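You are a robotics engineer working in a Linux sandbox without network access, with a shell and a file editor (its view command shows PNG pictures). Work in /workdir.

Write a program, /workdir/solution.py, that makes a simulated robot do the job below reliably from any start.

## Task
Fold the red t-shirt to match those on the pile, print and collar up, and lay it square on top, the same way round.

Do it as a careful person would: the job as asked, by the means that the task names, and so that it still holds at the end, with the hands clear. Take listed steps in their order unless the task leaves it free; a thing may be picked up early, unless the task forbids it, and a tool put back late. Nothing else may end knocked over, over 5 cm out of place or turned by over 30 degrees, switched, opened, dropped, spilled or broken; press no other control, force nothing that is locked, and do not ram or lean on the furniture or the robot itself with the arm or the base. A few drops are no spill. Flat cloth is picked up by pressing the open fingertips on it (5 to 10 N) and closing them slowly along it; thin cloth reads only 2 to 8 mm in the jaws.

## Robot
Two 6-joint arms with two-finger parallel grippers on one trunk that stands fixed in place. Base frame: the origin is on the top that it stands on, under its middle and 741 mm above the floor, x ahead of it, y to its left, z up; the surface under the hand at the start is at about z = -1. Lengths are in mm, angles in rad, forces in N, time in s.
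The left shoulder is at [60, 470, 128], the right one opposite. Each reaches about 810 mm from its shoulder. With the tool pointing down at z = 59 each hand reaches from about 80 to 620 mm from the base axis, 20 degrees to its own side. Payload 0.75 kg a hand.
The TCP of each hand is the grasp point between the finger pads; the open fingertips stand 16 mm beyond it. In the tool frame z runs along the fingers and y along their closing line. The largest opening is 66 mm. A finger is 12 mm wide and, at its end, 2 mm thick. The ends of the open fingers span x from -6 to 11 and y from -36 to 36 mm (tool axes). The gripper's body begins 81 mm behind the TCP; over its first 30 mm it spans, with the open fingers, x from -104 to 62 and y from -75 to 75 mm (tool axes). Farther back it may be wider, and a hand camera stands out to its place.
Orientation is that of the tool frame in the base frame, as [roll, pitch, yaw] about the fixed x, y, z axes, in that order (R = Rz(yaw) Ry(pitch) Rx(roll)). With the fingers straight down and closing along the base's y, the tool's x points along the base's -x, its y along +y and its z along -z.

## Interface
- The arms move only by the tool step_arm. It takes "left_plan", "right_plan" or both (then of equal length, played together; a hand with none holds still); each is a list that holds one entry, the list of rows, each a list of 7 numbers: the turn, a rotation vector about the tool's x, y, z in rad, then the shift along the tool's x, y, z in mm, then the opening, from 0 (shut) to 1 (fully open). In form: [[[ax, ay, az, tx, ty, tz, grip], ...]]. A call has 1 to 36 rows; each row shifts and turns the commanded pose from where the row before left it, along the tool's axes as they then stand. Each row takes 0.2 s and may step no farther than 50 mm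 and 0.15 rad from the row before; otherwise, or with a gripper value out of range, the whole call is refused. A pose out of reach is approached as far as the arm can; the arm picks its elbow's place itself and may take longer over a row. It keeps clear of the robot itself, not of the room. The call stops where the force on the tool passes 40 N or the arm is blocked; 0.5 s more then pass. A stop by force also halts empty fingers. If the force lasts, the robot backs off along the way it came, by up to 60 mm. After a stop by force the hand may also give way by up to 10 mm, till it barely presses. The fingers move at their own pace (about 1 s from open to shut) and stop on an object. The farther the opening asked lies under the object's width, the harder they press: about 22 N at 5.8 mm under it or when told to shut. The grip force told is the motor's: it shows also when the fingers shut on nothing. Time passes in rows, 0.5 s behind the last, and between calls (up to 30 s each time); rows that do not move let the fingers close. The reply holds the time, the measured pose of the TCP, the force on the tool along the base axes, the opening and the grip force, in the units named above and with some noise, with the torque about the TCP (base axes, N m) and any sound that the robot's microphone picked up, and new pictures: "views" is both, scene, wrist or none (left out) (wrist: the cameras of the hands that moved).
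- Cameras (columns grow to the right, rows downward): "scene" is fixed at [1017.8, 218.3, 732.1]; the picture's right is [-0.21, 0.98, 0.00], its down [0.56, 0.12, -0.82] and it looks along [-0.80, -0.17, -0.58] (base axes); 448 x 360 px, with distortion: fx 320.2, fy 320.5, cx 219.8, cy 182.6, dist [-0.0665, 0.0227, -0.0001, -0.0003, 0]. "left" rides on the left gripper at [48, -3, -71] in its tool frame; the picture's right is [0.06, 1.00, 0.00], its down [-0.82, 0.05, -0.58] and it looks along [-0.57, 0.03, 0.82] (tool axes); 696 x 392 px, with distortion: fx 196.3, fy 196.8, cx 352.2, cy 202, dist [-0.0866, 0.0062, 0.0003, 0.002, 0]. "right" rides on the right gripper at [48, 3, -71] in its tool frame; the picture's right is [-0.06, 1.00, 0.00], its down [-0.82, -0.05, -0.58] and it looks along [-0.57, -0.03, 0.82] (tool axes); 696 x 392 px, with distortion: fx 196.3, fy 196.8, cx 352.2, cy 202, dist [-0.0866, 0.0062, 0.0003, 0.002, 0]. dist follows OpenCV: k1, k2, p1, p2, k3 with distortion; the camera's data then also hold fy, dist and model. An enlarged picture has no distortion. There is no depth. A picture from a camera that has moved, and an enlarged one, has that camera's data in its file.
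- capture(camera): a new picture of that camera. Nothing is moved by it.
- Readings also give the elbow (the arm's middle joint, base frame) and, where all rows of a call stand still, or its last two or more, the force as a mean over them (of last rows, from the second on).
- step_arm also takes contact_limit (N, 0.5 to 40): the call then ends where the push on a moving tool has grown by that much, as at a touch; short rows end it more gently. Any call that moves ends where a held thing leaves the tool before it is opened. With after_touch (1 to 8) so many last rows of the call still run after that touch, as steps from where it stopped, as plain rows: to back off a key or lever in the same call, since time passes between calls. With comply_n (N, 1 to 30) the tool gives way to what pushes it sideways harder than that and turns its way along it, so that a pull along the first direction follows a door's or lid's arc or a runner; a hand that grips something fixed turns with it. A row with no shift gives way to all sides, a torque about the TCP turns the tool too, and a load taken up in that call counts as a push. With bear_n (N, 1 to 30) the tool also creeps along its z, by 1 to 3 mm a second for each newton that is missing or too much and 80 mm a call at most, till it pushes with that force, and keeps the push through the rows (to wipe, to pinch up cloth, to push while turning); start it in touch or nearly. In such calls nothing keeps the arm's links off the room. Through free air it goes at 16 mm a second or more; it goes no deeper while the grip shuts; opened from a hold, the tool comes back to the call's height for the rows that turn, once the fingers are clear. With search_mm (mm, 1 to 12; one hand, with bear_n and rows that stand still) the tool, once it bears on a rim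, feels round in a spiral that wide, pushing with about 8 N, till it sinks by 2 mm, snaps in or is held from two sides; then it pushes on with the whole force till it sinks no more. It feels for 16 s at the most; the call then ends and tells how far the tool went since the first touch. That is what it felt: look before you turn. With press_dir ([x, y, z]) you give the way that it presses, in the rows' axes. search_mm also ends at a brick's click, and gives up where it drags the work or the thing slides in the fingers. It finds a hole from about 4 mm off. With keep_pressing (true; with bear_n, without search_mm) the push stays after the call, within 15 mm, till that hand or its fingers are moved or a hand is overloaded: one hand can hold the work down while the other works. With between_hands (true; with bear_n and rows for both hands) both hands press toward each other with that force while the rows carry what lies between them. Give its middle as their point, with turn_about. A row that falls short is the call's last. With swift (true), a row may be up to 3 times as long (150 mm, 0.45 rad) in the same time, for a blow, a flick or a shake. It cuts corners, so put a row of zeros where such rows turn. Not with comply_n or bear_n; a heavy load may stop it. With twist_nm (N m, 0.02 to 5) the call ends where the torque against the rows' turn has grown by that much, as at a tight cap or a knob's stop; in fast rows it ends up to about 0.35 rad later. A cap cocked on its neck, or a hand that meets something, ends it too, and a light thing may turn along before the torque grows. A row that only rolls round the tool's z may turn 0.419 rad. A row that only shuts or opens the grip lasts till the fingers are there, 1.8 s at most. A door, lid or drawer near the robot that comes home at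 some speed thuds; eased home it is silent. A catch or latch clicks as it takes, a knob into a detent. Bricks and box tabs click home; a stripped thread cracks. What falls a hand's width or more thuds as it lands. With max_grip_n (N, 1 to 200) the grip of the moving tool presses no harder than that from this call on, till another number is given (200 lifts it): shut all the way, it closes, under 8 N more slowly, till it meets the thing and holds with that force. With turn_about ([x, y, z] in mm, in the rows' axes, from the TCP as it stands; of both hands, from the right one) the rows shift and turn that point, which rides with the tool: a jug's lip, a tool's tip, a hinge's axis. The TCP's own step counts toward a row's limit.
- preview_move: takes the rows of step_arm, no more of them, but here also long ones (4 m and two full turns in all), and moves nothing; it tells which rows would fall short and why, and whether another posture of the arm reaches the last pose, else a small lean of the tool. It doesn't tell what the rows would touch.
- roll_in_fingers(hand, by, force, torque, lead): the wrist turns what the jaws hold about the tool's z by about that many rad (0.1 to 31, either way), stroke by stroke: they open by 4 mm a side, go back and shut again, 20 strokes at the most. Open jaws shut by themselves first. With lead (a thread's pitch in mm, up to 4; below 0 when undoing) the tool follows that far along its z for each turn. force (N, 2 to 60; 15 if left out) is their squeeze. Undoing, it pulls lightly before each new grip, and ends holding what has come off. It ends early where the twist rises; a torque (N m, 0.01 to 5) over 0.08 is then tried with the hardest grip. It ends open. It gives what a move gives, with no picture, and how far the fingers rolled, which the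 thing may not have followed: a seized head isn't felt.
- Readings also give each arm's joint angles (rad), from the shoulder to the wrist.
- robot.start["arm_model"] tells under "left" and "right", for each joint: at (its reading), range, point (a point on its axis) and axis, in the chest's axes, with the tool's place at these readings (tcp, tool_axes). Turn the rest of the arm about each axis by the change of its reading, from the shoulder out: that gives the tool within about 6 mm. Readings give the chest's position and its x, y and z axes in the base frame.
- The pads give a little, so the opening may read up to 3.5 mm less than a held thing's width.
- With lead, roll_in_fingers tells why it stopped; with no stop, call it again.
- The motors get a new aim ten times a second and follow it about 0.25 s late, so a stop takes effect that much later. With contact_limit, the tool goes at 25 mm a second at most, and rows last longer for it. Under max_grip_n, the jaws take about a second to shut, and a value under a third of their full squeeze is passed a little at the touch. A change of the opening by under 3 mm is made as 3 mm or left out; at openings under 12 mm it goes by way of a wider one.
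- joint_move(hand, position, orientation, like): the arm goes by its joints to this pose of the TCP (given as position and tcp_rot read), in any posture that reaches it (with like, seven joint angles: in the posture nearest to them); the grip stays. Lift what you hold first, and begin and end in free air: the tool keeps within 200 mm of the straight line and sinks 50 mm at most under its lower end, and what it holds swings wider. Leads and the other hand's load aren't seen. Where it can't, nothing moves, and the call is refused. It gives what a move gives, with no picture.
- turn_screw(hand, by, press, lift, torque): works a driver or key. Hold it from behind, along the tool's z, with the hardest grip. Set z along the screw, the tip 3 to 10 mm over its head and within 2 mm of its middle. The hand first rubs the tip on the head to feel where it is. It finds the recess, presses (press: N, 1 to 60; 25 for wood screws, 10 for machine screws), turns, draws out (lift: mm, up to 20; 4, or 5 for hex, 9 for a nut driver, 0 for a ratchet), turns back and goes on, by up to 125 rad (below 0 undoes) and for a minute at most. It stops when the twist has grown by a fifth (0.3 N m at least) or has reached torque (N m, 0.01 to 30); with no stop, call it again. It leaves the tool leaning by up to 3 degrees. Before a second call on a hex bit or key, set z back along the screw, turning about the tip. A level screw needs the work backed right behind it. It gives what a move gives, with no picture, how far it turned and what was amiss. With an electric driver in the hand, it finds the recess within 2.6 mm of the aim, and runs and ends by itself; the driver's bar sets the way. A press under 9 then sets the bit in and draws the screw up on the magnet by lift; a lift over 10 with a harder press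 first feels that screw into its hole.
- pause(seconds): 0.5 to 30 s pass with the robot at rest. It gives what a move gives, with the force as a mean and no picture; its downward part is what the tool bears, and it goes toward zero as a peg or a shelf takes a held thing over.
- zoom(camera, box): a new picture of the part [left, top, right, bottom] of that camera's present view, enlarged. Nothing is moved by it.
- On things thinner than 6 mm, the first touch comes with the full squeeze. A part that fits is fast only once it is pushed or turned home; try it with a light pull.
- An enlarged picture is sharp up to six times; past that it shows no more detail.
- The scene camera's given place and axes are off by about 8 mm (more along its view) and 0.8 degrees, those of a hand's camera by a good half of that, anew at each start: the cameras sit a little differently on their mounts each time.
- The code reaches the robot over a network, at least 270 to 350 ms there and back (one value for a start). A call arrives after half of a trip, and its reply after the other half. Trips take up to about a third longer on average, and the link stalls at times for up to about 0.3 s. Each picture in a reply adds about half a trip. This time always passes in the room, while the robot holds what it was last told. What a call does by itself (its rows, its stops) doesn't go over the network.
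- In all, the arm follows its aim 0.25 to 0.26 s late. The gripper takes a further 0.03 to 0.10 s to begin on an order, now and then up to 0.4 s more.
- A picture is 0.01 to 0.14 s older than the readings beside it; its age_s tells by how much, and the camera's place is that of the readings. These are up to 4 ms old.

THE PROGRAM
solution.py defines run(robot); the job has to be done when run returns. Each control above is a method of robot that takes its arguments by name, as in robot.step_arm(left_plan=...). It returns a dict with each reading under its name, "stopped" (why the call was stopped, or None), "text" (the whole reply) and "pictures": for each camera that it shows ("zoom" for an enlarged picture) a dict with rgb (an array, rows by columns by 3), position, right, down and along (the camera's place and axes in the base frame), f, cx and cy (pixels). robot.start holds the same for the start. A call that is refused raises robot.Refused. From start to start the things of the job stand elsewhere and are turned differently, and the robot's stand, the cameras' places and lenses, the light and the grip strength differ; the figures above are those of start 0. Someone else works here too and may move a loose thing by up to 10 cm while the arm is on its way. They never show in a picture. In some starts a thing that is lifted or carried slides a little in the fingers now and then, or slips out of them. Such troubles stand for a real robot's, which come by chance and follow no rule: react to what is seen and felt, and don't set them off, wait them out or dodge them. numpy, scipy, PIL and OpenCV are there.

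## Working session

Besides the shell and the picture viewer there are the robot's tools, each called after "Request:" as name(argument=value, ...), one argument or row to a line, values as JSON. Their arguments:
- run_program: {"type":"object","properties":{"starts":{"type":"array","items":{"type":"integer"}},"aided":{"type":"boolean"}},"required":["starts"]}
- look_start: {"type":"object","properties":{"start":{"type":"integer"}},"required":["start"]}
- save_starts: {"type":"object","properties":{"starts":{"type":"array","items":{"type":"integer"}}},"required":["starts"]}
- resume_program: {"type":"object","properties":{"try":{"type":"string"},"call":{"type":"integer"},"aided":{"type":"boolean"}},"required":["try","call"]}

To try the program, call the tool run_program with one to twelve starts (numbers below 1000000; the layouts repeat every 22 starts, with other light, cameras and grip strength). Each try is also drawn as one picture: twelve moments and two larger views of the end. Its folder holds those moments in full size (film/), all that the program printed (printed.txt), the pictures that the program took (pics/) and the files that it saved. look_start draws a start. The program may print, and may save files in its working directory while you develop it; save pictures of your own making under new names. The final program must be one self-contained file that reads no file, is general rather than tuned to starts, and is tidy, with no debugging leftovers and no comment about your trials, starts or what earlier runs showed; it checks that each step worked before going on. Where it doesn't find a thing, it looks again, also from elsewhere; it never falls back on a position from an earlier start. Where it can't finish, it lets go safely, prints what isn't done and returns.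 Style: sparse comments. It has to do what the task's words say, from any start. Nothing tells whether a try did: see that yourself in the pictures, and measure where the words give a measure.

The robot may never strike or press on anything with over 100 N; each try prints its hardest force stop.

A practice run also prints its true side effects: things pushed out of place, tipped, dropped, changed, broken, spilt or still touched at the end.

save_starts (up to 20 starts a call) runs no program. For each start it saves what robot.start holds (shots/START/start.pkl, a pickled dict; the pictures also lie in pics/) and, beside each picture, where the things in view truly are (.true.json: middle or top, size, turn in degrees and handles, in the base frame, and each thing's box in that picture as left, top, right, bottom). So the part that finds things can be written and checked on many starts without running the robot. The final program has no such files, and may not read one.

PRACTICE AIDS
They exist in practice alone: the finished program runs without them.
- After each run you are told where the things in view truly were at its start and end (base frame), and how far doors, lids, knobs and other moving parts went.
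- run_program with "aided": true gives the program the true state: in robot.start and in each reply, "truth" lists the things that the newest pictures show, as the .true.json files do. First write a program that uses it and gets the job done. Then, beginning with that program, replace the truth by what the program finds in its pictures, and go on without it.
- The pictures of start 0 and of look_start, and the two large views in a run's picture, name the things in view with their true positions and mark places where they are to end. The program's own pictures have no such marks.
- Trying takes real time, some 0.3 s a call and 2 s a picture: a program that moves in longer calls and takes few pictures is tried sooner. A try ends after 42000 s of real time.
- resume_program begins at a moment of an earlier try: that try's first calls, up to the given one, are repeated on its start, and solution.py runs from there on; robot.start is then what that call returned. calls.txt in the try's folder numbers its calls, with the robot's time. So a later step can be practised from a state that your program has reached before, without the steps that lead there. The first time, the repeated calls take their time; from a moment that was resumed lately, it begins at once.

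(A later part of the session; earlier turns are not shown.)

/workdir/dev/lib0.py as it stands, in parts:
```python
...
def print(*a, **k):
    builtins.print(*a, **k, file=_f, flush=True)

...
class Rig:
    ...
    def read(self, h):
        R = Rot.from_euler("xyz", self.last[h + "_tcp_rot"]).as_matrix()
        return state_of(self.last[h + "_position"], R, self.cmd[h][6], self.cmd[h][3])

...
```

View /workdir/pics/a.png

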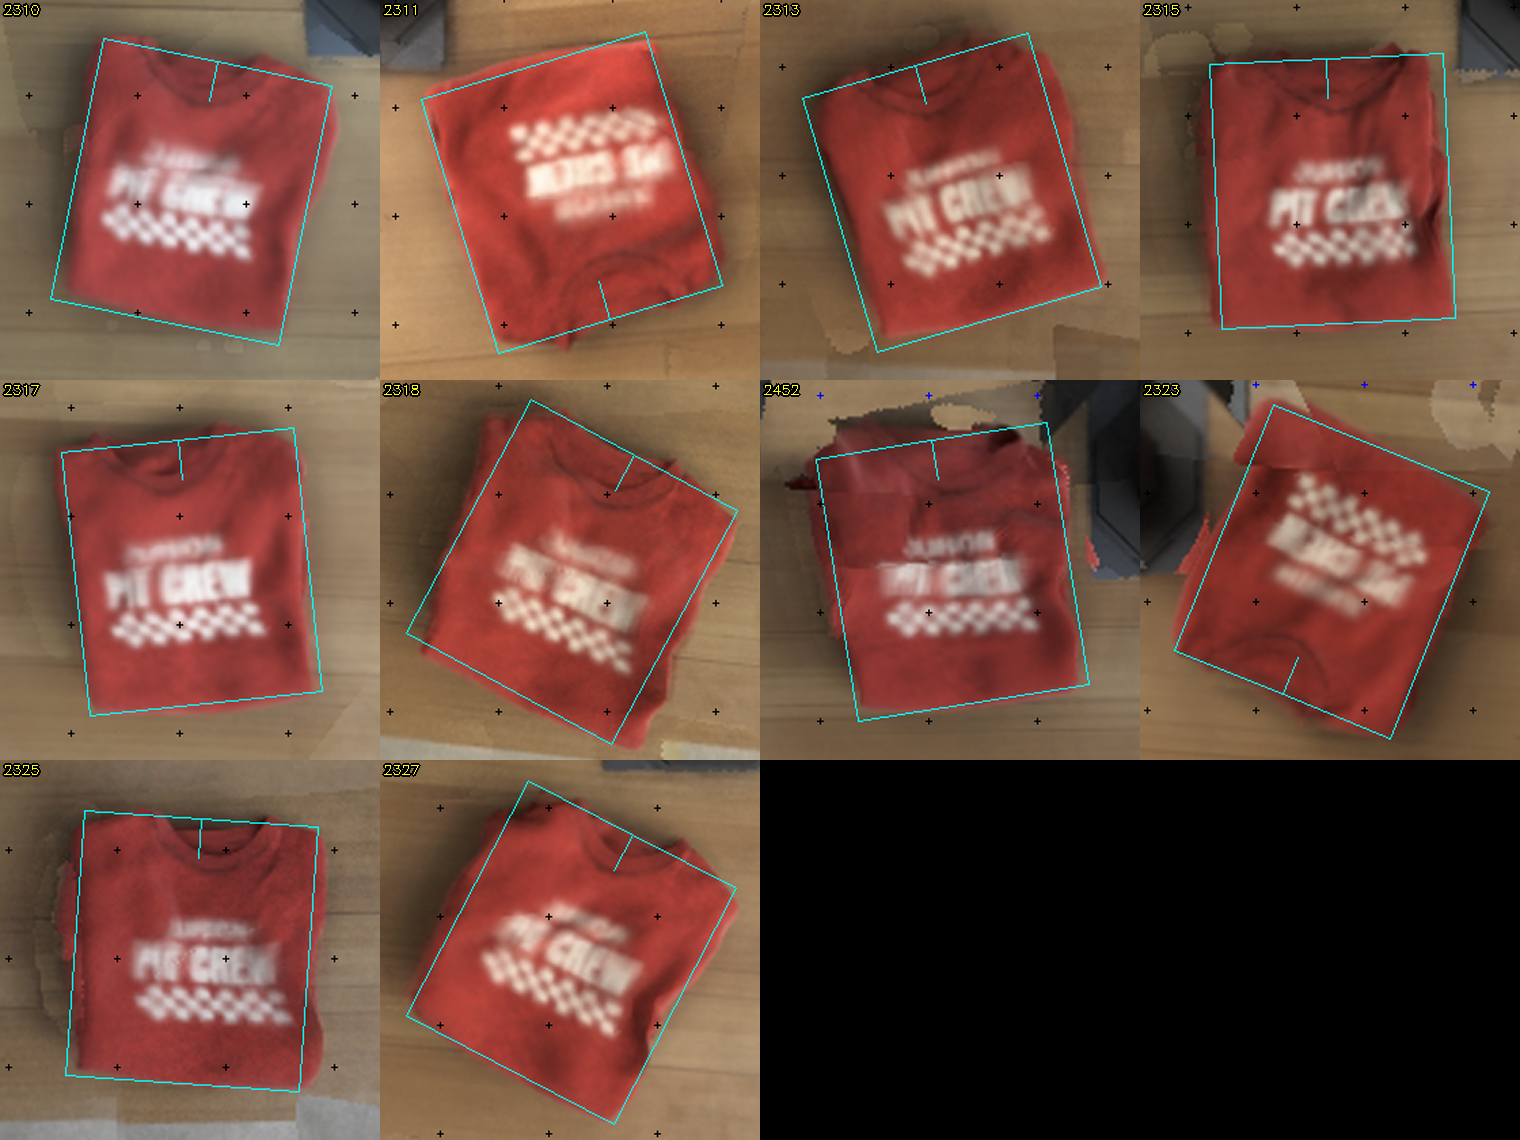

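```bash
cd /workdir && md5sum solution.py dev/keep/final_056.py /tmp/final_056.py; wc -l solution.py; python3 -c "import ast,sys; ast.parse(open('solution.py').read()); print('parses')"; grep -nE "open\(|pickle|np\.load|imread|imwrite|truth|dbg|VAR" solution.py | head; ls -t /workdir | head -20; ls -t /tmp/*.png 2>/dev/null | head -5
```

```text
9329163f4a2449b5c31ef877ff00ec55  solution.py
9329163f4a2449b5c31ef877ff00ec55  dev/keep/final_056.py
9329163f4a2449b5c31ef877ff00ec55  /tmp/final_056.py
1726 solution.py
parses
runs
shots
dev
solution.py
pics
src
start0
```

```bash
cd /workdir && ls -t runs | head -30; find /workdir/dev /tmp -maxdepth 3 \( -name '*.png' -o -name '*.jpg' \) -printf '%T@ %p\n' 2>/dev/null | sort -rn | head -8
```

```text
058_start2317
058_start2327
058_start2315
058_start2325
058_start2323
058_start2313
058_start2452
058_start2311
058_start2318
058_start2310
058_start2330
056_start2302
056_start2319
056_start2300
056_start2309
056_start2299
056_start2307
056_start2294
056_start2292
056_start2306
056_start2290
056_start2304
055_start2298
054_start2298
054_start2226
053_start2298
053_start2301
053_start2296
053_start2289
053_start2308
```

```bash
cd /workdir && find /workdir /tmp -maxdepth 4 \( -name '*.png' -o -name '*.jpg' \) -not -path '*/runs/*/pics/*' -not -path '*/film/*' -printf '%T@ %p\n' 2>/dev/null | sort -rn | head -12; ls runs/058_start2323; for d in runs/058_start*; do echo "== $d"; tail -n 3 $d/printed.txt 2>/dev/null; done
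```

```text
1799184603.7013546990 /workdir/pics/a.png
1799184583.3493538410 /workdir/runs/058_start2317/m133_look.jpg
1799184581.4947147930 /workdir/runs/058_start2327/m122_look.jpg
1799184581.4697150050 /workdir/runs/058_start2317/m124_look.jpg
1799184581.2225513680 /workdir/runs/058_start2317/m124_end.jpg
1799184579.5692300760 /workdir/runs/058_start2327/m113_look.jpg
1799184579.3126485120 /workdir/runs/058_start2327/m113_end.jpg
1799184579.1119135590 /workdir/runs/058_start2317/m103_look.jpg
1799184577.1466679530 /workdir/runs/058_start2327/m092_look.jpg
1799184576.7782194190 /workdir/runs/058_start2317/m097_look.jpg
1799184575.4452145160 /workdir/runs/058_start2317/m084_look.jpg
1799184575.0694323670 /workdir/runs/058_start2327/m086_look.jpg
calls.txt
film
film.png
looks.pkl
m014_look.jpg
m027_look.jpg
m047_look.jpg
m060_look.jpg
m073_look.jpg
m085_look.jpg
m095_look.jpg
m107_look.jpg
m113_look.jpg
m129_end.jpg
m129_look.jpg
m138_look.jpg
m147_look.jpg
m156_look.jpg
pics
printed.txt
solution.py
verbose.txt
== runs/058_start2310
The shirt lies folded on the pile.
== runs/058_start2311
The shirt lies folded on the pile.
== runs/058_start2313
The shirt lies folded on the pile.
== runs/058_start2315
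The shirt lies folded on the pile.
== runs/058_start2317
The shirt lies folded on the pile.
== runs/058_start2318
The shirt lies folded on the pile.
== runs/058_start2323
The shirt lies folded on the pile.
== runs/058_start2325
The shirt lies folded on the pile.
== runs/058_start2327
The shirt lies folded on the pile.
== runs/058_start2330
== runs/058_start2452
The shirt lies folded on the pile.
```

View /workdir/pics/a.png

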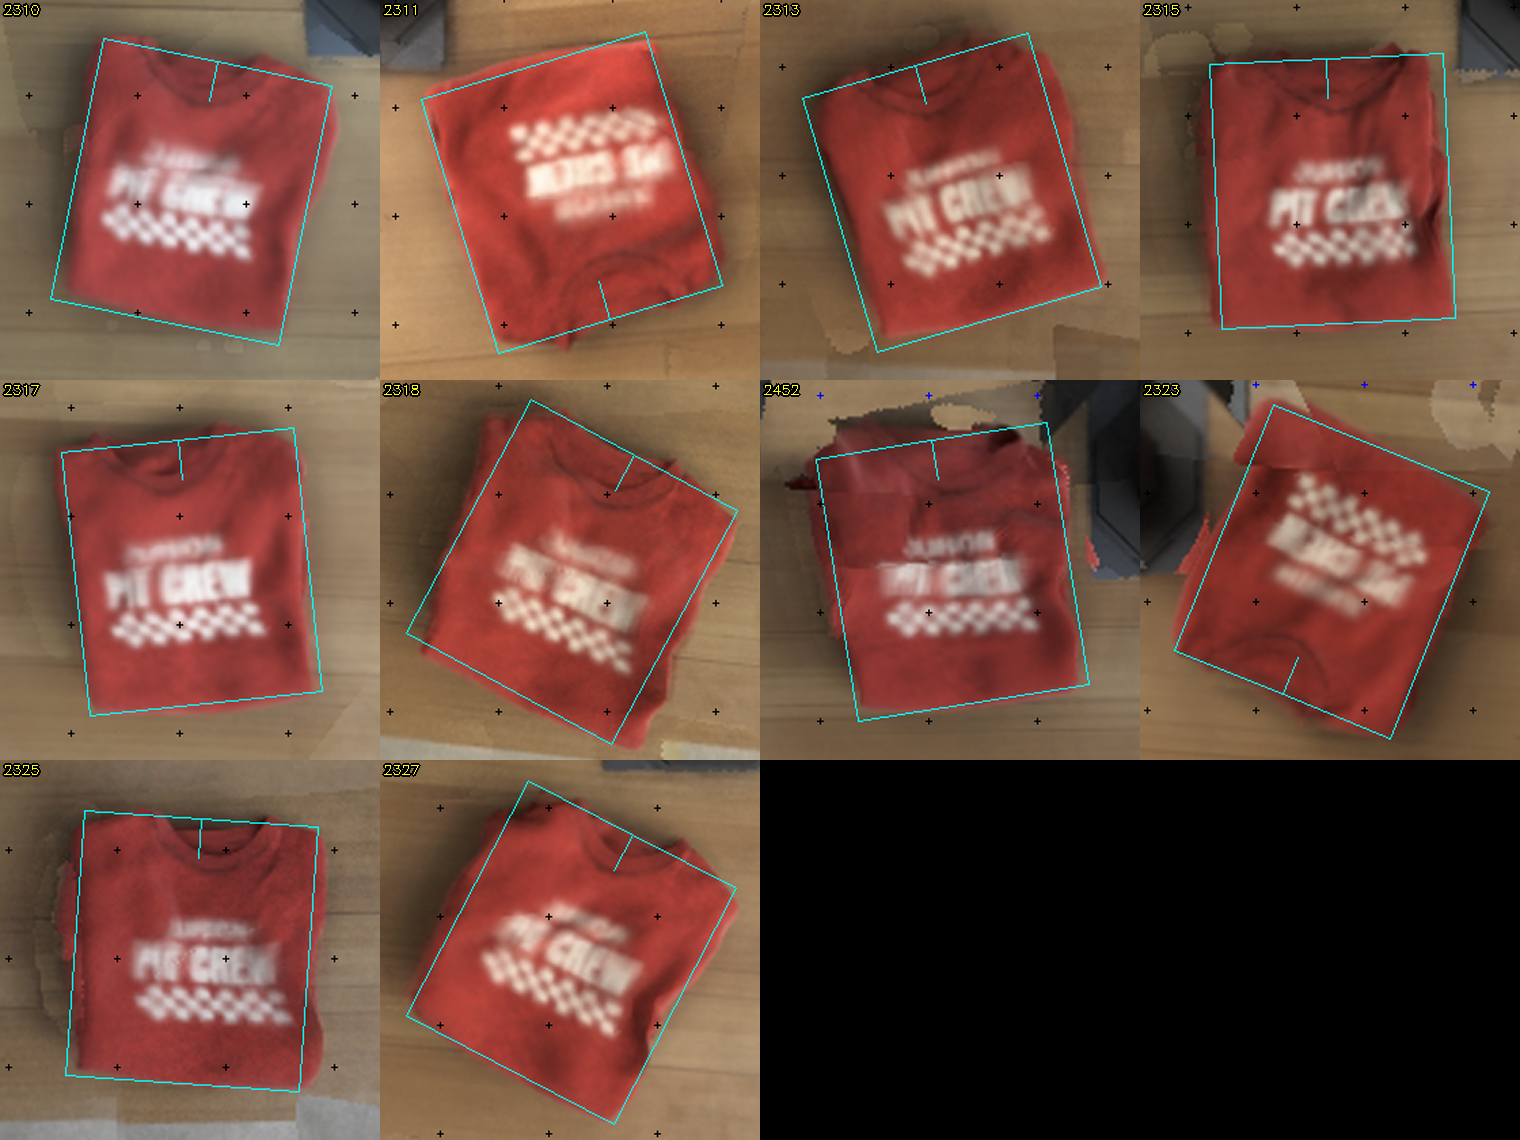

